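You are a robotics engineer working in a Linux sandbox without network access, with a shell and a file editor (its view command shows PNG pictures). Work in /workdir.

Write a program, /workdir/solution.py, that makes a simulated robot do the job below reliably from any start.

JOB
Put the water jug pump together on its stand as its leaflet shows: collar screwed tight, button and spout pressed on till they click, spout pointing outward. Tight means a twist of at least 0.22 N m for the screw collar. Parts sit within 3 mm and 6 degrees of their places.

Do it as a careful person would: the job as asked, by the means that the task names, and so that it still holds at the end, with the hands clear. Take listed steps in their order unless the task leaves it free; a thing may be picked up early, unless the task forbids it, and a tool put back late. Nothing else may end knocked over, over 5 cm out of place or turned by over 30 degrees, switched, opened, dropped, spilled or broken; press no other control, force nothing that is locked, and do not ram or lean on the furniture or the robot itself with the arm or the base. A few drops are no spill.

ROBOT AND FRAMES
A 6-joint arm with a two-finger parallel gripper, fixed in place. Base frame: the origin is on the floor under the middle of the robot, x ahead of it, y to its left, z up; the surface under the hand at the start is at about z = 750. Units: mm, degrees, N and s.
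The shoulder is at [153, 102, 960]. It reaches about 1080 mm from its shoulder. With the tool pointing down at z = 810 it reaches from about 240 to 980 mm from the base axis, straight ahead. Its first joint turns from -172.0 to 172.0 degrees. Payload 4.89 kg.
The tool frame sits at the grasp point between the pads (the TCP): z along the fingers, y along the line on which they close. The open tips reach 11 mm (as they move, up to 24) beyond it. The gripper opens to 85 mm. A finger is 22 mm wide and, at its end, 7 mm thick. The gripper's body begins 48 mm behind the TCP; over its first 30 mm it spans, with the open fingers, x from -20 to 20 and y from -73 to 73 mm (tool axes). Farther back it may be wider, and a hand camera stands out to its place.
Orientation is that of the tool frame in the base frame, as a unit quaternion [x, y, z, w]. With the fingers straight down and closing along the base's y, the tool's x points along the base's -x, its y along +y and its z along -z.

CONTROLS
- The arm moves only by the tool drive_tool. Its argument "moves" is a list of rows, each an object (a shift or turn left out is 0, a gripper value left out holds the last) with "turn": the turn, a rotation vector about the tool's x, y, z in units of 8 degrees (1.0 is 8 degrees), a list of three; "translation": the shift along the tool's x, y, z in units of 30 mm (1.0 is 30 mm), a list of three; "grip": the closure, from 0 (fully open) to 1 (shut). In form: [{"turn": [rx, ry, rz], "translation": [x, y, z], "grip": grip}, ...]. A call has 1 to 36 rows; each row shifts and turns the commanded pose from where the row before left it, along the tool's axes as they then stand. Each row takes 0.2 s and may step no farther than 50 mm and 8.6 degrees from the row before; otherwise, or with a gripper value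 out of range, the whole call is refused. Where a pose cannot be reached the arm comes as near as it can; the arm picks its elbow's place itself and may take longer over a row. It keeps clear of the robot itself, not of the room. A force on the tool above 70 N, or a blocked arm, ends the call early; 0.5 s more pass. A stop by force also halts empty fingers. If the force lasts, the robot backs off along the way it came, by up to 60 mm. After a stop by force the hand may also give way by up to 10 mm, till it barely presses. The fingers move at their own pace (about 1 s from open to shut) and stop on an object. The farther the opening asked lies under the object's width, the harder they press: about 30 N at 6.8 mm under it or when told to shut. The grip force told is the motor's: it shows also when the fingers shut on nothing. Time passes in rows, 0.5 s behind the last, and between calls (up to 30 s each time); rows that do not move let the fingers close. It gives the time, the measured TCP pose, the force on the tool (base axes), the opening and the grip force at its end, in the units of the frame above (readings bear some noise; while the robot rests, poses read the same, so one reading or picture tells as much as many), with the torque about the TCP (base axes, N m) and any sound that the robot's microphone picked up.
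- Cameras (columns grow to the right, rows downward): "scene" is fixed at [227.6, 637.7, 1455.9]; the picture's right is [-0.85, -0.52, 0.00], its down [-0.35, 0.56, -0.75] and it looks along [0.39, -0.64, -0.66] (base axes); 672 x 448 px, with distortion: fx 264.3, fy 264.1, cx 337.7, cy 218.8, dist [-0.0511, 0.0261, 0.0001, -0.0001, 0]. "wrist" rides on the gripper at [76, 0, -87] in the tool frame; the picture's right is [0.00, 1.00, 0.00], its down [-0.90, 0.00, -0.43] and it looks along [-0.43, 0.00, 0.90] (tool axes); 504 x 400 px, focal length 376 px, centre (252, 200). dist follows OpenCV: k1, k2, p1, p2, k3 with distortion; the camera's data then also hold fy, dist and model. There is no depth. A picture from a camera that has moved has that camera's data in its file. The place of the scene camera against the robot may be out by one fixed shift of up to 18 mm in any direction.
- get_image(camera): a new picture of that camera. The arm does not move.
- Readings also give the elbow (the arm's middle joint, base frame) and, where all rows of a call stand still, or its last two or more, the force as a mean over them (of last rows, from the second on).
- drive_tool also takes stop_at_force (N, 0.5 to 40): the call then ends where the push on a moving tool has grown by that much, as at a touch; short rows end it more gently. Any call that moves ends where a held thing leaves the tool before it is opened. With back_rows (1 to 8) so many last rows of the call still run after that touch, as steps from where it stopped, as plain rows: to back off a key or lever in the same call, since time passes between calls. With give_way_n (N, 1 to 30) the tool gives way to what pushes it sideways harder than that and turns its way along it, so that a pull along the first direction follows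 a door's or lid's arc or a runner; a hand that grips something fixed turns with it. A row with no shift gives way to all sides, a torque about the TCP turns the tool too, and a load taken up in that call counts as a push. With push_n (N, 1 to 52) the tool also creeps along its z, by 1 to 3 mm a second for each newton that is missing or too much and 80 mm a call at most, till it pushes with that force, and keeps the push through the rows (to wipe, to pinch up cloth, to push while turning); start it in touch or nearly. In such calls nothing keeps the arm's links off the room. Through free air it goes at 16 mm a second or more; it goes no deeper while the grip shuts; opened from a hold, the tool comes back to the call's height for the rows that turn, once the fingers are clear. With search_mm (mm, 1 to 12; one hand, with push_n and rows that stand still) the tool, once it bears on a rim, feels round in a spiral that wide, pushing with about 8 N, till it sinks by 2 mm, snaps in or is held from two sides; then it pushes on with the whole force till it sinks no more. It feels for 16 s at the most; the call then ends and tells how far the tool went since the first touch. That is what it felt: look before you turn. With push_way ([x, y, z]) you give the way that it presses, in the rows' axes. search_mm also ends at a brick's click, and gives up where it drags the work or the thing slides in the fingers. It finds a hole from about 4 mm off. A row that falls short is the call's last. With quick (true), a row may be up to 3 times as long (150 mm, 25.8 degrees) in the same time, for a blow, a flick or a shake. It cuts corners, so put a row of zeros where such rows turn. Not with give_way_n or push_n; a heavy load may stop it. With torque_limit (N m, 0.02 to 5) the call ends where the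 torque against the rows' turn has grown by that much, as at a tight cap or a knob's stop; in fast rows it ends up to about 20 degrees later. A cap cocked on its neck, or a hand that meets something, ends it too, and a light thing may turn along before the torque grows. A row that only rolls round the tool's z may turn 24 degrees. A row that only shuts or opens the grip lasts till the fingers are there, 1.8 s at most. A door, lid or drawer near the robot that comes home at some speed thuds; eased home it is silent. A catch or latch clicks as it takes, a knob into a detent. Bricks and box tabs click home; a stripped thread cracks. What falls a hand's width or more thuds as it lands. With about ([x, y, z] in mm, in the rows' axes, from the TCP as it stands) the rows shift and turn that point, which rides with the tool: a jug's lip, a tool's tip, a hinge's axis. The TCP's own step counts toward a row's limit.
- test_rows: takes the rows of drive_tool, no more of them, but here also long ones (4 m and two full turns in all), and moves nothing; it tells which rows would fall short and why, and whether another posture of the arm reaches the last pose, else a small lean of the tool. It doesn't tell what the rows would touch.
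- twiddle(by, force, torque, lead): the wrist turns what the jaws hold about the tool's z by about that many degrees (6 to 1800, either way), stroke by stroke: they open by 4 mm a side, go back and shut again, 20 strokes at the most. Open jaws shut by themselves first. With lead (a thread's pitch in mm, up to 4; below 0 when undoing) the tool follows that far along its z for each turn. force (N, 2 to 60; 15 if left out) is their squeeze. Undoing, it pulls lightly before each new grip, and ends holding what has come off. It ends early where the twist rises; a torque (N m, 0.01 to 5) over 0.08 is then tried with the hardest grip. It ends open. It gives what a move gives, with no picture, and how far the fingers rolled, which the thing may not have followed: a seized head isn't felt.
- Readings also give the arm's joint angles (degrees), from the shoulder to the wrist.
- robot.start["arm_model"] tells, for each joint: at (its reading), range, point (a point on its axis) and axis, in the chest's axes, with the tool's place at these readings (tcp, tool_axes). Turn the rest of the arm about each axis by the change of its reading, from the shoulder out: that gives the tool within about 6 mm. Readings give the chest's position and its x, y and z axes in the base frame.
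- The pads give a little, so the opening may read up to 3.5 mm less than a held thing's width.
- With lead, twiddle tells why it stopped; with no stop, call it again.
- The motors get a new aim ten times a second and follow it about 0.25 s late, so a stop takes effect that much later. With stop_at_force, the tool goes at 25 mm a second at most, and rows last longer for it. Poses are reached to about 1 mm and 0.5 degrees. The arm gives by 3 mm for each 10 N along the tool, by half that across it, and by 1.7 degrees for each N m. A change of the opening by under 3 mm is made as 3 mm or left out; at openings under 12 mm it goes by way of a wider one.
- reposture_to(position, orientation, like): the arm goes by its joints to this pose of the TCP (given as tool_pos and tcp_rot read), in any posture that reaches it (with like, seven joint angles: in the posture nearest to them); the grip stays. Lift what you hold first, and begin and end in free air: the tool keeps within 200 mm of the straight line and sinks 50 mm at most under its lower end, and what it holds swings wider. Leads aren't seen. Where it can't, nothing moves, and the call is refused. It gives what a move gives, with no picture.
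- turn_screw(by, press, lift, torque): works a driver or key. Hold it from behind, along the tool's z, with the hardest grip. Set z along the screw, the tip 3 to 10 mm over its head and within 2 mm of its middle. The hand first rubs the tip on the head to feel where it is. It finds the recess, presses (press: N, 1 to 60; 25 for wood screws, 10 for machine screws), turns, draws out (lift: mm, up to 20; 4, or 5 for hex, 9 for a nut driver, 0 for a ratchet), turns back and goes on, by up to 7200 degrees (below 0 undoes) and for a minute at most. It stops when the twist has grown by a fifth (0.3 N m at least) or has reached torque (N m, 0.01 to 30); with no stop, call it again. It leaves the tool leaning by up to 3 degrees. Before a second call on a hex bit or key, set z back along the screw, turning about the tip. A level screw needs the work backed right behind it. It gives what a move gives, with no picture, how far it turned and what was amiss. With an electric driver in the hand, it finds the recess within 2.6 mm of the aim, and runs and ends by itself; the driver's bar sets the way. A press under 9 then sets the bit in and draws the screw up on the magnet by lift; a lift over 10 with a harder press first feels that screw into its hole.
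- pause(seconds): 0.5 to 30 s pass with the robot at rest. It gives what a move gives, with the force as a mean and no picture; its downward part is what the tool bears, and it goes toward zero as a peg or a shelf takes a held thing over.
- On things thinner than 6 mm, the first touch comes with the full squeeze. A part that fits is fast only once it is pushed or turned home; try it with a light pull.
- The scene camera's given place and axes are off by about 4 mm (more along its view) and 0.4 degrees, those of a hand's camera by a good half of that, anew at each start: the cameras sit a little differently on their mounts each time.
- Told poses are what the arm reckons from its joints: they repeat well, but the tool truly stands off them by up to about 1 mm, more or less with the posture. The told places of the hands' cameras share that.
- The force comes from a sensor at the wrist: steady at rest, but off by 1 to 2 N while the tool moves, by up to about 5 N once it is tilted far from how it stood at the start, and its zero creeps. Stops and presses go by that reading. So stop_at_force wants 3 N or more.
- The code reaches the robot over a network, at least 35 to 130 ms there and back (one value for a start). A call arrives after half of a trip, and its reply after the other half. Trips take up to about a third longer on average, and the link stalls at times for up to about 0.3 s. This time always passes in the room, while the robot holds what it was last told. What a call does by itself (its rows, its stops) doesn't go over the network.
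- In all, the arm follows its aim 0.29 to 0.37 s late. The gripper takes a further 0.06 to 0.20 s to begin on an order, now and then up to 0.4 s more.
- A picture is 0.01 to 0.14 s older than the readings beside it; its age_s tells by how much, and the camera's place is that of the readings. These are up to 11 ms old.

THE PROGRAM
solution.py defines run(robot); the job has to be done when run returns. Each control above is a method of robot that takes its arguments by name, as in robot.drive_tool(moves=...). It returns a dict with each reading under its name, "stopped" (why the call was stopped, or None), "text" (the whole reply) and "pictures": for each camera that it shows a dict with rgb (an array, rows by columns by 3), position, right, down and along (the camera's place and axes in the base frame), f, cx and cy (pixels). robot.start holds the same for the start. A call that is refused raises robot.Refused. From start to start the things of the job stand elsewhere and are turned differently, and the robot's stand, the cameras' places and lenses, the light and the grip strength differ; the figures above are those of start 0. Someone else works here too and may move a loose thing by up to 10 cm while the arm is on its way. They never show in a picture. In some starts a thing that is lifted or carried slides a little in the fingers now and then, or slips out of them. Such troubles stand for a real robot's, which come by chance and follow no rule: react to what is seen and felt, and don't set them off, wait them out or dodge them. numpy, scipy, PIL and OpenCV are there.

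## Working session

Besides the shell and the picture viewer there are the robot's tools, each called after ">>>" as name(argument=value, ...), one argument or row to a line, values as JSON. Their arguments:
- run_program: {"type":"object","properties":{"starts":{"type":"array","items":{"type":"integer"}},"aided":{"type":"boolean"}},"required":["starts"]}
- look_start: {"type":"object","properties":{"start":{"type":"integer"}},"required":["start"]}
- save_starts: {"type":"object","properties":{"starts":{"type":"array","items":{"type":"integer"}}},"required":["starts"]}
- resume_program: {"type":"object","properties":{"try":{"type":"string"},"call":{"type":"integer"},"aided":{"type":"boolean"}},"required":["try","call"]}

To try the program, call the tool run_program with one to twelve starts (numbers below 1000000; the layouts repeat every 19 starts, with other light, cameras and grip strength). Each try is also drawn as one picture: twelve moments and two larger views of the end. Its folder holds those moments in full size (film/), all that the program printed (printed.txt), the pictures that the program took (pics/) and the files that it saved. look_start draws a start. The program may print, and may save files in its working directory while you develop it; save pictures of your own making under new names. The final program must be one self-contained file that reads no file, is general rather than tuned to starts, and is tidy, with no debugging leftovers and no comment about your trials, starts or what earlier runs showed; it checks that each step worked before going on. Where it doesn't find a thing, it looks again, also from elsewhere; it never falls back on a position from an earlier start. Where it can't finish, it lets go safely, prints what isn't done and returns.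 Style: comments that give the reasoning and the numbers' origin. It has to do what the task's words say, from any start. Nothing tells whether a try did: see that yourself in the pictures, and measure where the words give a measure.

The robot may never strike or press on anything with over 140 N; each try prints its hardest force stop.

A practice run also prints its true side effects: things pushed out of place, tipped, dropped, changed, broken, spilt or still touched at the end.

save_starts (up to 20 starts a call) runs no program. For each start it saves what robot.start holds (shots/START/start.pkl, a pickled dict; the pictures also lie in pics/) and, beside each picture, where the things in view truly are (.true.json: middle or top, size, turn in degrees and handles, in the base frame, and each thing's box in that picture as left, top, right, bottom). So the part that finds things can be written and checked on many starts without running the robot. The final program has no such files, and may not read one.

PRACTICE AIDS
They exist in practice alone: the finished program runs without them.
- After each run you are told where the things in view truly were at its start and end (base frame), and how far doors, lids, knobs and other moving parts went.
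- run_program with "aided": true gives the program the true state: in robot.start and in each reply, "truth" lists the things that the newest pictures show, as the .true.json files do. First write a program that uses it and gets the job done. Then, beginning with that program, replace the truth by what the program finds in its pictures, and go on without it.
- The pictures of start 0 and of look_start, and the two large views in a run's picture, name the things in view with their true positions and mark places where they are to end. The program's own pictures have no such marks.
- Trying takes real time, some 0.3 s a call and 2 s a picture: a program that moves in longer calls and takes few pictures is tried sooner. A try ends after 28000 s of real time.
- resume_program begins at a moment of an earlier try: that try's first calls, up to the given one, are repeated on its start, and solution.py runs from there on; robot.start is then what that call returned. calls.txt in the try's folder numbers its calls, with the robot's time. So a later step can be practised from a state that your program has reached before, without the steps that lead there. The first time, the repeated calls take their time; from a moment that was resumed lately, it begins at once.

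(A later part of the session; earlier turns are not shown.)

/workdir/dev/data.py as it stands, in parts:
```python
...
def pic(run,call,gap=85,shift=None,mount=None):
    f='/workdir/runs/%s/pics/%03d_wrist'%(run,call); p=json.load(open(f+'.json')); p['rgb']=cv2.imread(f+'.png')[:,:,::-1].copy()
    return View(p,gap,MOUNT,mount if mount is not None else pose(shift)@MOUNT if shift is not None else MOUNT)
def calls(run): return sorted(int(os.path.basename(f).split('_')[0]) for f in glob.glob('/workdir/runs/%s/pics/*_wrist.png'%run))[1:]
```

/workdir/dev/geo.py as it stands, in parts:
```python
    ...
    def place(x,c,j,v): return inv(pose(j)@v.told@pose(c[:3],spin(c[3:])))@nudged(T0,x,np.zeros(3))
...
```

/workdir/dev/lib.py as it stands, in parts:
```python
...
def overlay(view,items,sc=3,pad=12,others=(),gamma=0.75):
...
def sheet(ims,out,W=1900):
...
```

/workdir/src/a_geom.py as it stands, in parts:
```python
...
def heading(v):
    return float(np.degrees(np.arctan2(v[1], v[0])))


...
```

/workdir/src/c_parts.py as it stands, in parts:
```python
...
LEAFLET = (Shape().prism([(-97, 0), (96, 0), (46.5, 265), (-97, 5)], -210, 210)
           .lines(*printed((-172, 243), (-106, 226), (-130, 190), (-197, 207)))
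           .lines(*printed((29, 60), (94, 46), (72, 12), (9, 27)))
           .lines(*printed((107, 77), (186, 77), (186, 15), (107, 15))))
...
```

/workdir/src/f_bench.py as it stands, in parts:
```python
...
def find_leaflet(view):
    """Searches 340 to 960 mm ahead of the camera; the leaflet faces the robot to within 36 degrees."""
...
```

```bash
cd /workdir; ls runs | tail -4; cut -c1-200 runs/029_start0/printed.txt | sed -n 1,175p
```

```text
028_start14
029_start0
029_start1
029_start14
   0   0    0 > explore 
   6   3    2   find_leaflet  [875.7 -62.  750. ] t0.0 y-94
  28  13    3   survey  10
  38  17   22   find pump body 0.41 [745.8 234.5 757.7] t10.2 y11
  38  17   42   find pump spring 0.44 [477.1 191.9 749.9] t1.1 y-3
  38  17   43 explore  stand [635.9 -60.2 749.9] t0.0 y-70 mount [ 0.3 -1.1 -2.6] boards 2 missing []
  38  17   43 > fit neck bung
  45  19   43   locate neck bung [615.4 271.7 753.9] t15.3 y61 ERR [ 0.3  0.8 -0.4] tilt 15/16
  53  20   44   take neck bung gap 52.6 force 23 slant 0 pose [ 20.  -5. -14. -70.]
  57  21   44   in_fingers [ 0.4 -0.1 -1.3] [0.3 0.1 0. ] 0.78 ERR [ 0.5 -0.2  0.2] tilt 0/0
  59  22   44   in_fingers [ 0.  -0.  -0.2] [ 0.   0.1 -0. ] 0.78 ERR [0.5 0.  0.8] tilt 0/0
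  61  22   44   insert neck bung True at [-0.4 -0.1 63.6] t0.3 y12
  69  24   44   inspect neck bung 0.2 [-0.6 -0.  57.2] t0.0 y-0 ERR [0.7 0.2 0.1] tilt 0/0
  69  24   44 fit neck bung True
  69  24   44 > fit pump body
  76  26   45   locate pump body [745.2 233.6 755.7] t10.5 y11 ERR [37.7 -7.  -7.1] tilt 11/10
  84  27   47   take pump body gap 50.0 force 29 slant 0 pose [  8. -10.   0.  -2.]
  89  28   47   in_fingers [ 0.2  0.1 -0.7] [-0.3  0.2 -0. ] 0.58 ERR [ -1.  -39.2   0.5] tilt 0/0
  91  29   48   in_fingers [-0.   0.5  0. ] [ 0.1 -0.  -1.2] 0.56 ERR [  0.1 -38.2   0.6] tilt 0/0
  94  29   48   drive 4 False tcp [636.2 -59.  852.6] F [0.9, 0.1, 0.8] T [-0.02, 0.1, 0.01] gap 50.0/28.7 stopped in row 4: the force on the tool changed by as much a []
  94  29   48   insert pump body True at [-0.5  0.5 44.2] t0.2 y-0
 101  31   48   inspect pump body 0.4 [-1.1  0.5 43.4] t0.0 y-3 ERR [ -2.  -39.1  -0.2] tilt 0/0
 101  31   48 fit pump body True
 101  31   48 > fit riser tube
 106  33   49   locate riser tube [626.6 349.1 750.1] t0.5 y-0 ERR [0.5 0.3 0.1] tilt 0/0
 113  34   50   take riser tube gap 11.9 force 22 slant 0 pose [20.  0.  0.  3.]
 118  35   50   in_fingers [ 0.4  0.1 -0.5] [-0.3  0.4  0. ] 0.74 ERR [0.6 0.5 0.7] tilt 1/1
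 120  36   50   in_fingers [ 0.4  0.  -0.7] [-0.1  0.   0. ] 0.77 ERR [-0.4  0.2  1. ] tilt 0/0
 123  36   50   insert riser tube True at [-0.4  0.5 42.5] t0.2 y41
 131  38   51   inspect riser tube 0.3 [-0.5  0.9 32.3] t0.0 y-0 ERR [0.6 0.3 0.2] tilt 0/0
 131  38   51 fit riser tube True
 131  38   51 > fit valve ring
 138  40   51   locate valve ring [563.6 118.2 757.7] t0.9 y-0 ERR [ 0.4  0.2 -0.3] tilt 1/0
 146  41   52   take valve ring gap 22.0 force 30 slant 0 pose [-2.  0.  0. -0.]
 151  42   52   in_fingers [ 0.8 -0.1 -1.5] [0.  0.5 0. ] 0.67 ERR [0.3 0.3 0.5] tilt 0/0
 153  43   52   in_fingers [-0.1 -0.  -0. ] [ 0.1 -0.8 -0. ] 0.68 ERR [0.2 0.4 1.1] tilt 1/1
 155  43   52   insert valve ring True at [-0.5  1.4 96. ] t0.3 y55
 162  45   53   inspect valve ring 0.4 [-0.9  1.5 81.4] t0.0 y-0 ERR [ 0.1 -0.1  0.3] tilt 0/0
 162  45   53 fit valve ring True
 162  45   53 > fit pump spring
 169  47   53   locate pump spring [477.3 191.9 749.9] t0.7 y2 ERR [-0.3  0.7  0.4] tilt 1/0
 177  48   53   take pump spring gap 29.2 force 27 slant 0 pose [ 8.  0.  0. -2.]
 182  49   54   in_fingers [ 0.   0.2 -0.8] [0.  0.1 5.6] 0.51 ERR [ 0.4 -0.   0.7] tilt 0/0
 184  50   54   in_fingers [-0.   0.1  0. ] [ 0.2 -0.1  4.7] 0.56 ERR [0.1 0.4 1. ] tilt 0/0
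 186  50   54   drive 4 False tcp [637.3 -59.2 881.6] F [0.7, 1.1, 0.8] T [-0.15, 0.07, 0.01] gap 29.2/26.4 stopped in row 25: the force on the tool changed by as much  []
 186  50   54   insert pump spring True at [-0.8  1.6 79.1] t0.1 y32
 194  52   55   inspect pump spring -0.2 [-1.2  1.2 77.8] t0.0 y8 ERR [ 0.5  0.3 -0.8] tilt 0/0
 194  52   55 fit pump spring True
 194  52   55 > fit pump bellows
 199  54   55   find pump bellows 0.44 [ 587.3 -400.4  757.3] t0.6 y-0
 199  54   55   locate pump bellows [ 587.2 -400.3  757.6] t0.1 y-0 ERR [ 0.3 -0.2 -0.4] tilt 0/0
 207  55   56   take pump bellows gap 39.6 force 30 slant 0 pose [-49.  -0.   0.   3.]
 212  56   56   in_fingers [ 0.3 -0.1 -1.4] [-0.1  0.4  0. ] 0.63 ERR [-0.8  0.4  1. ] tilt 0/0
 214  57   56   in_fingers [-0. -0. -0.] [-0.1 -0.   0. ] 0.63 ERR [-0.6  0.1  0.6] tilt 0/1
 217  57   56   drive 4 False tcp [637.1 -59.1 887.5] F [0.4, 0.5, 1.1] T [-0.06, 0.08, 0.02] gap 39.6/29.1 stopped in row 20: the force on the tool changed by as much  []
 217  57   56   insert pump bellows True at [-0.7  1.3 95.8] t0.1 y100
 225  59   57   inspect pump bellows 0.6 [-0.7  1.4 94.6] t0.0 y-0 ERR [0.1 0.1 0.5] tilt 0/0
 225  59   57 fit pump bellows True
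 225  59   57 > fit screw collar
 232  61   57   locate screw collar [ 743.9 -360.9  755.3] t12.1 y-0 ERR [-0.   0.3 -1. ] tilt 12/12
 240  62   58   take screw collar gap 58.7 force 26 slant 0 pose [-35.  -9.  -8. -42.]
 245  63   58   in_fingers [ 0.   0.  -0.9] [-0.  -0.1  0. ] 0.60 ERR [0.2 0.2 0.1] tilt 0/0
 247  64   58   in_fingers [ 0.   0.1 -0.1] [-0.3 -0.1  0. ] 0.59 ERR [0.2 0.1 0.3] tilt 0/0
 247  64   58   line_up screw collar False False
 251  65   58   in_fingers [ 0.  -0.   0.1] [-0.  -0.1  0. ] 0.60 ERR [0.2 0.  0.6] tilt 0/0
 253  66   59   in_fingers [ 0.   0.1 -0.2] [-0.1 -0.1  0. ] 0.59 ERR [ 0.6 -0.2 -0.2] tilt 0/0
 256  66   59   drive 4 False tcp [636.3 -59.  868.9] F [0.2, -0.1, 0.9] T [-0.06, -0.02, 0.02] gap 58.7/26.0 stopped in row 19: the force on the tool changed by as much  []
 256  66   59   insert screw collar True at [-0.7  1.  95.3] t0.1 y40
 265  68   59   inspect screw collar 7.1 [-1.1  0.3 94.1] t0.0 y-0 ERR [-0.3 -0.4  0. ] tilt 0/0
 265  68   59   > screw 
 272  69   59     drive 4 0.15 True tcp [635.7 -59.6 863.7] F [-1.2, -2.5, 5.3] T [-0.19, 0.05, 0.04] gap 58.0/29.6  []
 278  69   60     drive 4 0.15 True tcp [635.9 -60.2 863.6] F [-0.6, -2.7, 2.8] T [-0.27, 0.18, 0.04] gap 58.0/29.5  []
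 284  69   60     drive 4 0.15 True tcp [635.6 -59.7 864.8] F [-0.1, 0.5, 4.8] T [-0.09, 0.07, 0.04] gap 58.0/29.4  []
 290  69   60     drive 4 0.15 True tcp [636.3 -59.7 864.3] F [-0.3, 1.4, 2.7] T [-0.16, 0.07, 0.05] gap 58.0/29.6  []
 296  69   60     drive 4 0.15 True tcp [635.3 -60.1 863.7] F [-0.8, -2.2, 4.8] T [-0.15, 0.15, 0.04] gap 58.3/29.3  []
 302  69   60     drive 4 0.15 False tcp [636.1 -59.5 864.8] F [0.6, 0.8, 0.5] T [-0.19, 0.06, -0.01] gap 58.3/24.5 stopped in row 24: the torque grew by the amount asked; the  []
 303  69   60     drive  True tcp [636.2 -59.5 864.8] F [0.2, 0.6, 0.1] T [-0.1, 0.09, 0.03] gap 58.3/24.0  []
 304  69   60     drive  True tcp [636.2 -59.6 864.8] F [0.1, 0.5, 0.4] T [-0.12, 0.03, 0.03] gap 58.3/24.2  []
 305  69   60     drive  True tcp [636.3 -59.6 864.8] F [1.0, 0.4, 0.4] T [-0.11, 0.05, 0.38] gap 58.3/24.2  []
 306  69   60     drive  True tcp [636.5 -59.5 864.8] F [0.9, 0.6, 0.0] T [-0.13, 0.02, 0.69] gap 58.3/23.5  []
 309  69   60   screw  True
 309  69   60   > press screw collar
 315  70   60     drive 4 False tcp [635.9 -59.  878.8] F [0.5, 0.2, 0.3] T [-0.03, 0.07, 0.02] gap 45.7/0.1 stopped in row 18: the force on the tool changed by as much  []
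 316  70   60   press screw collar 0.07596081188671633
 316  70   60 fit screw collar True
 316  70   60 > fit press button
 325  72   60   locate press button [ 468.  -260.   748.9] t0.1 y-0 ERR [-0.  -0.  -0.7] tilt 0/0
 333  73   60   take press button gap 49.0 force 29 slant 0 pose [-49.   0.   0.  -1.]
 338  74   61   in_fingers [ 0.2 -0.1 -1.3] [ 0.1 -0.   0. ] 0.72 ERR [0.4 0.1 0.6] tilt 0/0
 340  75   61   in_fingers [ 0.1 -0.  -0.2] [ 0.1 -0.   0. ] 0.72 ERR [0.2 0.2 0.2] tilt 0/0
 342  75   61   drive 4 False tcp [636.9 -59.5 924. ] F [0.5, 0.6, 1.4] T [-0.17, 0.07, 0.02] gap 49.0/29.0 stopped in row 18: the force on the tool changed by as much  []
 342  75   61   insert press button True at [ -0.8   0.8 150.3] t0.4 y100
 350  77   61   inspect press button 1.1 [ -0.7   0.9 149.1] t0.0 y0 ERR [ 0.6 -0.2 -0.5] tilt 0/0
 350  77   61   > press press button (12, 18, 24, 30, 38, 46, 52)
 356  78   61     drive 4 False tcp [636.4 -58.8 942.2] F [0.6, 0.6, 1.0] T [-0.09, 0.09, 0.02] gap 0.0/23.8 stopped in row 11: the force on the tool changed by as much  []
 357  78   61     drive 12 True tcp [636.7 -59.  942. ] F [-0.9, 0.8, 11.5] T [-0.06, 0.15, 0.02] gap 0.0/19.9  []
 358  78   61     drive 18 True tcp [636.9 -59.2 941.8] F [-2.0, 1.5, 18.1] T [-0.07, 0.19, 0.02] gap 0.0/19.9  []
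 359  78   61     drive 24 True tcp [636.8 -59.4 941.1] F [-3.5, 1.3, 22.9] T [0.05, 0.18, 0.01] gap 0.0/20.3  ['heard: snap']
 361  78   61     drive 4 False tcp [636.8 -59.5 941.2] F [-0.2, -0.1, 1.5] T [-0.02, 0.03, 0.01] gap 0.0/23.4 stopped in row 4: the force on the tool changed by as much a []
 362  78   61   press press button (12, 18, 24, 30, 38, 46, 52) 0.6164559977031558
 362  78   61 fit press button True
 362  78   61 > fit pump spout
 368  80   62   find pump spout 0.35 [ 690.5 -379.6  756.6] t0.9 y95
 368  80   62   locate pump spout [ 685.5 -309.8  761.6] t1.8 y-85 ERR [ 0.5  0.7 -2.8] tilt 2/2
 375  81   62   take pump spout gap 10.4 force 23 slant 0 pose [-38.  -1.   1.  47.]
 379  82   63   in_fingers [-1.9  0.2  1. ] [-0.1  2.  -0.3] 0.54 ERR [ 0.9 -1.3 -4.2] tilt 2/1
 381  83   63   in_fingers [-0.3  0.1  0.9] [-0.   0.7 -0.1] 0.42 ERR [ 1.1 -2.5 -4.7] tilt 1/2
 383  83   63   insert pump spout True at [65.4 -1.8 68.6] t0.5 y-0
 384  83   63   drive 12 True tcp [ 655.2 -120.1  854.3] F [0.4, 1.1, 0.2] T [-0.14, 0.07, 0.01] gap 10.4/22.6  []
 385  83   63   drive 18 True tcp [ 655.6 -120.3  831.7] F [-2.5, 3.2, 15.2] T [0.55, 0.18, 0.1] gap 10.4/21.8  []
 386  83   63   drive 24 True tcp [ 655.8 -120.5  831.7] F [-3.5, 5.9, 23.7] T [0.56, 0.25, 0.09] gap 10.4/22.6  []
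 387  83   63   drive 30 True tcp [ 656.  -120.7  831.7] F [-5.2, 6.5, 30.4] T [0.61, 0.31, 0.12] gap 10.4/22.0  []
 388  83   63   drive 38 True tcp [ 656.  -121.3  831.7] F [-5.8, 5.2, 39.2] T [0.67, 0.37, 0.14] gap 10.4/22.3  []
 389  83   63   drive 46 True tcp [ 656.3 -121.6  831.5] F [-6.4, 5.4, 43.6] T [0.79, 0.43, 0.15] gap 10.4/22.2  []
 390  83   63   drive 52 True tcp [ 656.4 -121.6  831.3] F [-8.1, 5.9, 52.6] T [0.91, 0.49, 0.18] gap 10.4/21.8  []
 392  83   63   drive  False tcp [ 654.4 -120.   868.6] F [0.0, 0.6, -0.2] T [-0.07, 0.01, 0.0] gap 18.0/0.0  []
 392  83   63 ! fit pump spout Trouble('a move ended early (out of reach)')
Trying again: a move ended early (out of reach)
 392  83   63 > fit pump spout
 401  85   63   locate pump spout [ 659.3 -110.4  778.1] t88.0 y-109 ERR [-1.   2.2 -2.8] tilt 88/90
 401  85   64   ! take pump spout Trouble('no way to grip the pump spout')
 401  85   64 ! fit pump spout Trouble('no way to grip the pump spout')
Trying again: no way to grip the pump spout
 401  85   64 > fit pump spout
 409  87   64   locate pump spout [ 657.4 -112.8  783.7] t90.0 y-109 ERR [-2.   1.2 -0.1] tilt 90/90
 414  88   64   ! take pump spout Trouble('no way to grip the pump spout')
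 414  88   64 ! fit pump spout Trouble('no way to grip the pump spout')
Trying again: no way to grip the pump spout
 414  88   64 > fit pump spout
 423  90   65   locate pump spout [ 657.1 -112.7  783.8] t90.1 y-109 ERR [-2.3  1.3  0. ] tilt 90/90
 428  91   65   ! take pump spout Trouble('no way to grip the pump spout')
 428  91   65 ! fit pump spout Trouble('no way to grip the pump spout')
Trying again: no way to grip the pump spout
 428  91   65 > fit pump spout
 437  93   66   locate pump spout [ 657.2 -113.   783.6] t90.1 y-109 ERR [-2.2  1.1 -0.2] tilt 90/90
 442  94   66   ! take pump spout Trouble('no way to grip the pump spout')
 442  94   66 ! fit pump spout Trouble('no way to grip the pump spout')
Trying again: no way to grip the pump spout
 442  94   66 > fit pump spout
 451  96   66   locate pump spout [ 657.2 -113.   783.9] t90.3 y-109 ERR [-2.2  1.1  0. ] tilt 90/90
 459  97   67   take pump spout gap 10.4 force 20 slant 90 pose [-27.  -2.   9.  -8.]
 460  97   67   insert pump spout False at [57.7  2.5 56. ] t90.2 y-39
 460  97   67   > set_down 
 464  97   67     drive 4 False tcp [ 456.2 -294.6  779. ] F [0.7, 0.4, 1.6] T [0.01, 0.1, -0.01] gap 10.4/20.7 stopped in row 18: the force on the tool changed by as much  []
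 466  97   67   set_down  
 466  97   67 fit pump spout False
 466  97   67 > fit pump spout
 475  99   68   locate pump spout [ 417.9 -265.7  761.3] t94.9 y-132 ERR [-1.4  1.8 -0.3] tilt 95/95
 475  99   68   ! take pump spout Trouble('no way to grip the pump spout')
 475  99   68 ! fit pump spout Trouble('no way to grip the pump spout')
Trying again: no way to grip the pump spout
 475  99   68 > fit pump spout
 483 101   68   locate pump spout [ 417.9 -265.6  762. ] t95.2 y-132 ERR [-1.5  1.9  0.1] tilt 95/95
 483 101   68   ! take pump spout Trouble('no way to grip the pump spout')
 483 101   68 ! fit pump spout Trouble('no way to grip the pump spout')
Trying again: no way to grip the pump spout
 483 101   68 > fit pump spout
 491 103   69   locate pump spout [ 417.9 -265.8  761.1] t94.9 y-132 ERR [-1.4  1.7 -0.5] tilt 95/95
 491 103   69   ! take pump spout Trouble('no way to grip the pump spout')
 491 103   69 ! fit pump spout Trouble('no way to grip the pump spout')
Trying again: no way to grip the pump spout
 491 103   69 > fit pump spout
 499 105   69   locate pump spout [ 418.  -265.6  761.4] t95.1 y-132 ERR [-1.4  1.9 -0.2] tilt 95/95
 499 105   69   ! take pump spout Trouble('no way to grip the pump spout')
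 499 105   69 ! fit pump spout Trouble('no way to grip the pump spout')
Trying again: no way to grip the pump spout
Not done: pump spout
 501 105   69 end
```

View /workdir/runs/029_start0/film.png

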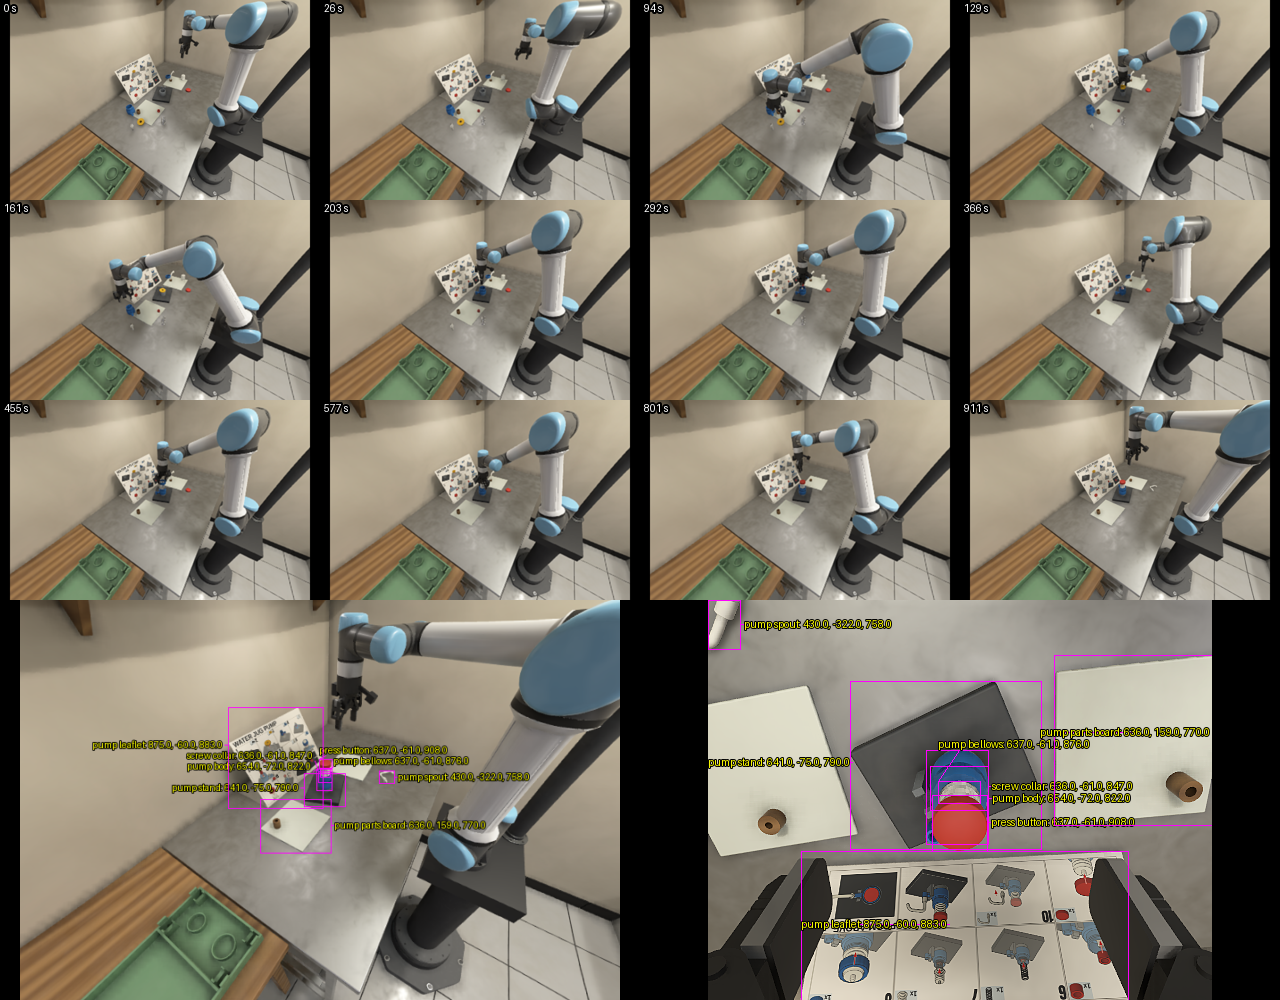

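```bash
cd /workdir; cut -c1-180 runs/029_start1/printed.txt | sed -n 1,130p
```

```text
   0   0    0 > explore 
   4   2    1   find_leaflet  [890.4  69.1 750. ] t0.0 y-91
  25  12    2   survey  10
  35  16   28 explore  stand [687.8  93.6 749.9] t0.0 y-98 mount [-1.8  0.7  1. ] boards 2 missing []
  35  16   28 > fit neck bung
  42  18   29   locate neck bung [526.6  84.8 749.9] t0.8 y-180 ERR [-0.5 -0.1 -0.1] tilt 1/0
  50  19   29   take neck bung gap 52.8 force 33 slant 0 pose [-6.  0. -0. -1.]
  55  20   29   in_fingers [-0.3 -0.1 -0.5] [-0.2  0.2 -0. ] 0.85 ERR [-0.1  0.2  0. ] tilt 0/1
  57  21   29   in_fingers [ 0.1 -0.1 -0.2] [ 0.1 -0.  -0. ] 0.90 ERR [-0.1  0.3  0.6] tilt 0/0
  59  21   30   insert neck bung True at [ 0.5 -0.6 62.6] t0.4 y-36
  67  23   30   inspect neck bung 0.7 [-0.3 -0.8 57.7] t0.0 y-0 ERR [ 0.3 -0.1  0.7] tilt 0/0
  67  23   30 fit neck bung True
  67  23   30 > fit pump body
  72  25   31   locate pump body [654.1 362.8 758. ] t0.2 y101 ERR [-0.   0.4  0.5] tilt 0/0
  79  26   33   take pump body gap 49.5 force 33 slant 0 pose [  20.    0.   -0. -141.]
  85  27   33   in_fingers [ 0.  -0.1 -0.5] [-0.   0.4  0. ] 0.75 ERR [-0.6 -0.5  1.2] tilt 0/0
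  87  28   33   in_fingers [ 0. -0. -0.] [ 0. -0.  0.] 0.73 ERR [-0.4 -0.6  0.5] tilt 0/0
  90  28   33   drive 4 False tcp [687.7  93.1 852.2] F [0.1, 0.3, -0.2] T [-0.03, 0.02, -0.01] gap 49.5/24.2 stopped in row 3: the force on the tool changed by as much a []
  90  28   33   insert pump body True at [ 0.2 -0.2 43.9] t0.4 y0
  98  30   34   inspect pump body 0.3 [ 0.1 -0.2 43.3] t0.0 y1 ERR [ 0.1 -0.5 -0.3] tilt 0/0
  98  30   34 fit pump body True
  98  30   34 > fit riser tube
 103  32   34   locate riser tube [554.4 216.5 750.7] t0.2 y0 ERR [-0.6 -0.3  0.7] tilt 0/0
 110  33   35   take riser tube gap 12.1 force 34 slant 0 pose [ 9. -0.  0.  1.]
 115  34   36   in_fingers [ 0.4  0.  -1.4] [-0.2  0.3  0. ] 0.75 ERR [-0.4  0.2  2. ] tilt 1/1
 117  35   36   in_fingers [ 0.2 -0.  -0.2] [-0.1 -0.1  0. ] 0.80 ERR [-1.   0.3  2.1] tilt 0/0
 120  35   36   insert riser tube True at [ 0.2 -0.2 41.3] t0.1 y83
 128  37   36   inspect riser tube 0.5 [ 0.   0.3 32.5] t0.0 y-0 ERR [0.2 0.5 0.5] tilt 0/0
 128  37   36 fit riser tube True
 128  37   36 > fit valve ring
 135  39   37   locate valve ring [496.8 236.4 749.8] t0.5 y0 ERR [-0.3  0.3 -0.2] tilt 1/0
 143  40   37   take valve ring gap 21.6 force 32 slant 0 pose [13. -0.  0. -1.]
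 148  41   38   in_fingers [ 0.8 -0.2 -1.4] [-0.   0.6  0. ] 0.76 ERR [-0.8  0.3  0.8] tilt 0/0
 150  42   38   in_fingers [-0.4 -0.   0.3] [-0. -1. -0.] 0.79 ERR [-0.5 -0.1  1.5] tilt 1/1
 152  42   38   insert valve ring True at [-0.2  0.8 95.6] t0.3 y83
 159  44   38   inspect valve ring 0.9 [-0.5  0.4 81.9] t0.0 y-0 ERR [-0.5  0.1  0.9] tilt 0/0
 159  44   38 fit valve ring True
 159  44   38 > fit pump spring
 166  46   39   locate pump spring [894.8 406.2 746.2] t0.6 y-3 ERR [ 0.1  0.1 -3.3] tilt 1/0
 174  47   39   take pump spring gap 29.7 force 31 slant 10 pose [18. 10. -1.  7.]
 179  48   39   in_fingers [-0.  -0.2 -0.8] [ 0.4 -0.2  1. ] 0.54 ERR [ 0.4 -0.6 -3.3] tilt 0/0
 181  49   40   in_fingers [ 4.1 -0.  26.4] [  0.2 -30.1  -1.9] 0.53 ERR [  0.6  -0.3 -30.5] tilt 30/0
 181  49   40   line_up pump spring False False
 186  50   40   in_fingers [0.  0.1 0.3] [ 0.1  0.  -1.1] 0.52 ERR [-14.2   1.2 -27.3] tilt 0/30
 188  51   40   in_fingers [0.  0.  0.1] [ 0.2  0.  -1.3] 0.54 ERR [-14.4   0.8 -26.8] tilt 0/30
 190  51   40   insert pump spring True at [-0.7 -0.2 75.7] t0.2 y83
 197  53   41   inspect pump spring None loose [-0.5  0.4 78. ] t0.0 y0ERR [-58.7  -0.9  53.4] tilt 0/180
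 197  53   41 fit pump spring False
 197  53   41 > fit pump spring
 201  55   41   find pump spring 0.00 
 206  57   43   find pump spring 0.45 [743.   91.6 776.8] t4.5 y1
 211  59   44   locate pump spring [748.9  94.7 773.4] t1.6 y4 ERR [ 1.2 -0.9 -1.1] tilt 2/180
 218  60   44   take pump spring gap 29.7 force 30 slant 0 pose [-3. -0. -0.  4.]
 223  61   44   in_fingers [0.  0.3 0. ] [-0.6  0.1  2.5] 0.48 ERR [ 1.1  0.2 -1.2] tilt 1/180
 225  62   45   in_fingers [ 3.3  0.2 26.5] [ -0.3 -23.1   0.4] 0.51 ERR [ -2.    0.5 -27.1] tilt 23/180
 225  62   45   line_up pump spring False False
 230  63   45   in_fingers [0.  0.1 0.4] [-0.8  0.1  0.7] 0.53 ERR [-12.5   1.4 -25.2] tilt 0/157
 230  63   45   follow_stand  gone 1.3
 232  64   45   in_fingers [-0.   0.1  0.1] [-0.1 -0.  -0.5] 0.54 ERR [-12.5   1.2 -25. ] tilt 0/157
 234  64   45   insert pump spring True at [ 0.2  0.9 74.8] t0.2 y102
 241  66   46   inspect pump spring -7.8 [-0.3  1.  70.2] t0.0 y2 ERR [-16.2   2.7 -15.4] tilt 0/147
 241  66   46 fit pump spring True
 241  66   46 > fit pump bellows
 246  68   46   locate pump bellows [482.5 -37.7 750.4] t0.3 y-0 ERR [-0.3  0.3  0.4] tilt 0/0
 254  69   47   take pump bellows gap 40.0 force 34 slant 0 pose [-23.   0.  -0.  -3.]
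 259  70   47   in_fingers [ 0.1 -0.2 -1. ] [-0.2  0.9  0. ] 0.67 ERR [-0.3 -0.   1.1] tilt 1/1
 260  70   47   drive 4 False tcp [689.4  93.1 940.5] F [-0.6, -0.2, 0.9] T [0.04, -0.06, 0.0] gap 40.0/33.1 stopped in row 4: the force on the tool changed by as much a []
 260  70   47   line_up pump bellows False False
 263  71   47   in_fingers [-0. -0.  0.] [-0.1 -0.   0. ] 0.66 ERR [-0.2  0.2  1.2] tilt 0/1
 264  71   47   drive 4 False tcp [688.5  93.5 940. ] F [-0.7, -0.5, 1.4] T [0.09, -0.08, 0.0] gap 40.0/33.0 stopped in row 3: the force on the tool changed by as much a []
 264  71   47   line_up pump bellows False False
 267  72   48   in_fingers [-0. -0.  0.] [-0.  0.  0.] 0.67 ERR [-0.5 -0.7  0.7] tilt 0/1
 268  72   48   drive 4 False tcp [689.   94.4 940.2] F [-0.5, -0.2, 1.3] T [0.03, -0.06, 0.0] gap 40.0/33.4 stopped in row 3: the force on the tool changed by as much a []
 268  72   48   line_up pump bellows False False
 271  73   48   in_fingers [ 0.  0. -0.] [ 0.  -0.1  0. ] 0.67 ERR [0.3 0.2 1. ] tilt 0/1
 272  73   48   drive 4 False tcp [688.6  93.3 940.4] F [-0.6, -0.5, 1.1] T [0.08, -0.07, 0.01] gap 40.0/33.1 stopped in row 3: the force on the tool changed by as much a []
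 272  73   48   line_up pump bellows False False
 275  74   48   in_fingers [-0.   0.   0.1] [-0.  0.  0.] 0.66 ERR [-0.4  0.3  0.6] tilt 0/1
 276  74   48   drive 4 False tcp [689.3  94.5 940. ] F [-0.6, -0.5, 1.2] T [0.08, -0.08, 0.0] gap 40.0/33.2 stopped in row 3: the force on the tool changed by as much a []
 276  74   48   line_up pump bellows False False
 279  75   49   in_fingers [ 0.  -0.  -0.1] [ 0.  -0.1  0. ] 0.67 ERR [-0.1 -0.4  0.8] tilt 0/1
 280  75   49   drive 4 False tcp [688.6  93.9 940.2] F [-0.8, -0.1, 1.2] T [0.02, -0.1, -0.01] gap 40.0/32.6 stopped in row 3: the force on the tool changed by as much a []
 280  75   49   line_up pump bellows False False
 283  76   49   in_fingers [-0.   0.   0.1] [0. 0. 0.] 0.67 ERR [ 0.3 -0.2  1. ] tilt 0/1
 284  76   49   drive 4 False tcp [688.8  93.8 940.3] F [-0.9, -0.4, 1.2] T [0.06, -0.11, 0.01] gap 40.0/32.6 stopped in row 3: the force on the tool changed by as much a []
 284  76   49   line_up pump bellows False False
 285  76   49   insert pump bellows False at [ -0.4   1.  156.9] t0.4 y113
 285  76   49   > set_down 
 288  76   49     drive 4 False tcp [494.4 125.  794.5] F [-0.5, -0.4, 0.5] T [0.06, -0.07, 0.01] gap 40.0/32.9 stopped in row 18: the force on the tool changed by as much  []
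 290  76   49   set_down  
 290  76   49 fit pump bellows False
 290  76   49 > fit pump bellows
 298  78   50   locate pump bellows [494.3 124.7 750.7] t0.2 y20 ERR [-0.6 -0.2  0.7] tilt 0/0
 306  79   50   take pump bellows gap 40.0 force 33 slant 0 pose [-1.  0. -0. -2.]
 311  80   50   in_fingers [ 0.  -0.2 -0.2] [-0.2  1.1  0. ] 0.65 ERR [-0.5  0.1  0.9] tilt 1/0
 312  80   50   drive 4 False tcp [689.1  93.8 940.6] F [-0.8, 0.0, 1.2] T [0.0, -0.08, -0.03] gap 40.0/33.2 stopped in row 3: the force on the tool changed by as much a []
 312  80   50   line_up pump bellows False False
 315  81   51   in_fingers [ 0.1 -0.  -0.1] [-0.1 -0.1  0. ] 0.65 ERR [-0.2  0.1  0.5] tilt 0/1
 316  81   51   drive 4 False tcp [688.2  94.  940. ] F [-0.8, -0.2, 1.0] T [0.04, -0.09, -0.01] gap 40.0/32.5 stopped in row 3: the force on the tool changed by as much a []
 316  81   51   line_up pump bellows False False
 319  82   51   in_fingers [ 0.  0. -0.] [ 0. -0.  0.] 0.64 ERR [-0.1 -0.2  1.4] tilt 0/1
 320  82   51   drive 4 False tcp [688.8  93.9 940.3] F [-0.9, -0.6, 1.2] T [0.08, -0.12, -0.01] gap 40.0/32.8 stopped in row 3: the force on the tool changed by as much a []
 320  82   51   line_up pump bellows False False
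 323  83   51   in_fingers [ 0.  0. -0.] [ 0. -0.  0.] 0.64 ERR [-0.1 -0.1  1.1] tilt 0/1
 324  83   51   drive 4 False tcp [688.2  94.1 940.3] F [-0.7, -0.4, 1.0] T [0.06, -0.09, -0.01] gap 40.0/33.0 stopped in row 3: the force on the tool changed by as much a []
 324  83   51   line_up pump bellows False False
 327  84   52   in_fingers [-0. -0. -0.] [-0. -0.  0.] 0.65 ERR [0.2 0.  0.6] tilt 0/1
 328  84   52   drive 4 False tcp [688.4  94.  940.3] F [-0.6, -0.3, 1.2] T [0.03, -0.07, -0.01] gap 40.0/32.9 stopped in row 3: the force on the tool changed by as much a []
 328  84   52   line_up pump bellows False False
 331  85   52   in_fingers [0. 0. 0.] [-0. -0.  0.] 0.63 ERR [-0.5 -0.5  1.4] tilt 0/1
 332  85   52   drive 4 False tcp [688.7  94.  940.3] F [-0.8, -0.1, 1.3] T [0.02, -0.12, -0.02] gap 40.0/32.9 stopped in row 3: the force on the tool changed by as much a []
 332  85   52   line_up pump bellows False False
 335  86   52   in_fingers [ 0. -0. -0.] [ 0. -0.  0.] 0.63 ERR [-0.2 -0.2  1.2] tilt 0/1
 336  86   52   drive 4 False tcp [688.7  93.4 941.3] F [-0.6, -0.2, 0.8] T [0.01, -0.05, 0.0] gap 40.0/33.3 stopped in row 3: the force on the tool changed by as much a []
 336  86   52   line_up pump bellows False False
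 337  86   52   insert pump bellows False at [ -0.1   1.4 157.9] t0.2 y118
 337  86   52   > set_down 
 340  86   53     drive 4 False tcp [493.7 124.7 794.8] F [-0.5, -0.2, 1.5] T [0.04, -0.02, 0.0] gap 40.0/33.0 stopped in row 18: the force on the tool changed by as much  []
 342  86   53   set_down  
 342  86   53 fit pump bellows False
 342  86   53 > fit pump bellows
 350  88   53   locate pump bellows [493.9 124.8 750.1] t0.4 y-0 ERR [ 0.1 -0.2  0.1] tilt 0/0
 358  89   54   take pump bellows gap 40.0 force 33 slant 0 pose [-1. -0. -0. -2.]
 363  90   54   in_fingers [ 0.  -0.1 -0.6] [-0.   0.7  0. ] 0.66 ERR [-0.5 -0.1  1.4] tilt 1/0
 364  90   54   drive 4 False tcp [689.2  93.7 939.1] F [-0.6, -0.2, 0.8] T [0.04, -0.06, -0.01] gap 40.0/33.1 stopped in row 4: the force on the tool changed by as much a []
 364  90   54   line_up pump bellows False False
 367  91   54   in_fingers [ 0.1  0.  -0. ] [ 0.  -0.3  0. ] 0.64 ERR [-0.  -0.1  0.6] tilt 1/1
 368  91   54   drive 4 False tcp [688.6  93.9 938.7] F [-0.6, 0.1, 1.3] T [-0.02, -0.06, 0.0] gap 40.0/33.8 stopped in row 3: the force on the tool changed by as much a []
 368  91   54   line_up pump bellows False False
 371  92   54   in_fingers [-0. -0.  0.] [-0.1 -0.2  0. ] 0.64 ERR [-0.3  0.1  1.2] tilt 1/1
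```

```bash
cd /workdir; cat > /tmp/c.py <<'EOF'
exec(open('/workdir/dev/data.py').read())
run='029_start14'; C=calls(run); ims=[]
for n in (1,2):
    v=pic(run,C[n-1]); m=find_leaflet(v); print(m.share,m.count,m.place[:3,3],heading(m.place[:3,0]))
    ims.append(overlay(v,[(LEAFLET,m.place)],sc=1,pad=600))
run='028_start14'; C=calls(run)
for n in range(1,7):
    v=pic(run,C[n-1]); m=find_leaflet(v); print(m.share,m.count,m.count and m.place[:3,3])
    ims.append(overlay(v,[(LEAFLET,m.place)],sc=1,pad=600) if m.count else v.rgb[::-1,::-1,::-1])
sheet(ims,'pics/a.png',2100)
EOF
OMP_NUM_THREADS=1 python3 /tmp/c.py
```

```text
0.313169466923351 610 [ 569.62 1183.5   750.  ] -0.8749854602794459
0.4131472859471596 939 [ 114.69 1304.95  750.  ] 2.924431653215056
0.3467556613295971 607 [ 564.67 1183.69  750.  ]
0.4220454465882899 691 [678.11 817.39 750.  ]
0.3839591626241256 612 [609.52 817.17 750.  ]
0.32355644468865397 724 [ 315.54 1303.76  750.  ]
0.5299168055852649 596 [874.53  84.75 750.  ]
0.5409495756883483 1172 [881.98  82.64 750.  ]
```

View /workdir/pics/a.png

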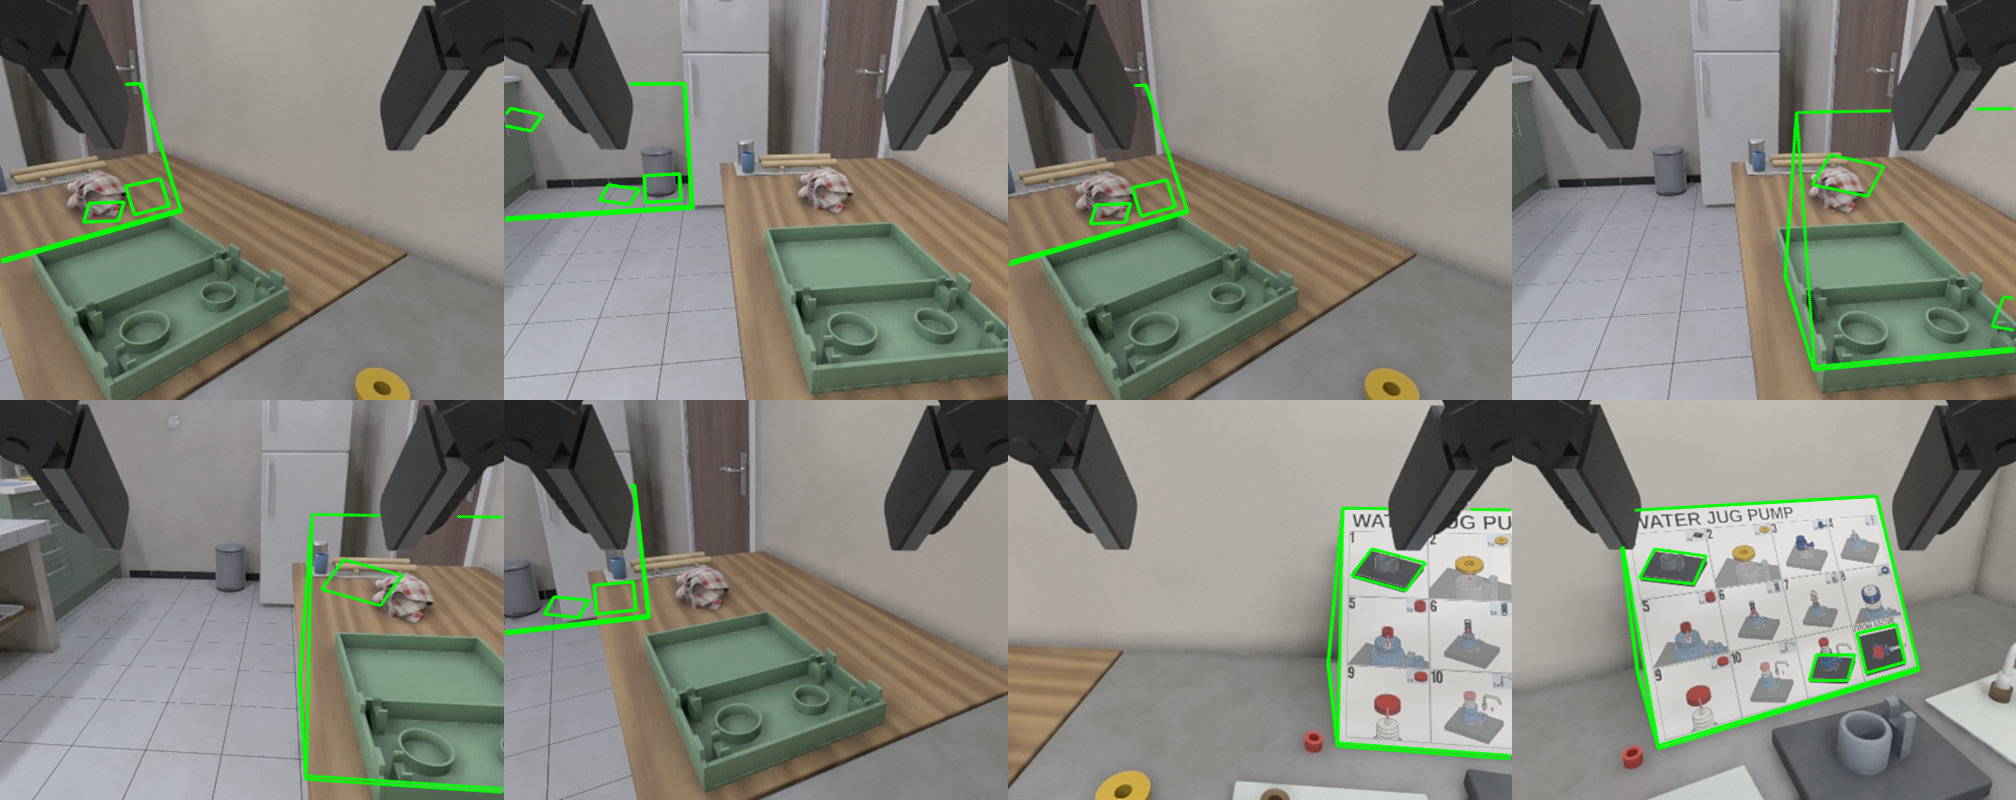

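```bash
cd /workdir; cat > /tmp/c.py <<'EOF'
exec(open('/workdir/dev/data.py').read())
ims=[]
for run,ns in (('029_start1',(45,47,48,49)),('029_start0',(47,48,49,50)),('028_start14',(50,51,52,53))):
    C=calls(run)
    for n in ns:
        v=pic(run,C[n-1]); ims.append(cv2.resize(v.rgb[90:330,152:352][::-1,::-1,::-1],None,fx=2.2,fy=2.2,interpolation=cv2.INTER_CUBIC))
sheet(ims,'pics/a.png',1800)
EOF
OMP_NUM_THREADS=1 python3 /tmp/c.py
```

```text
(no output)
```

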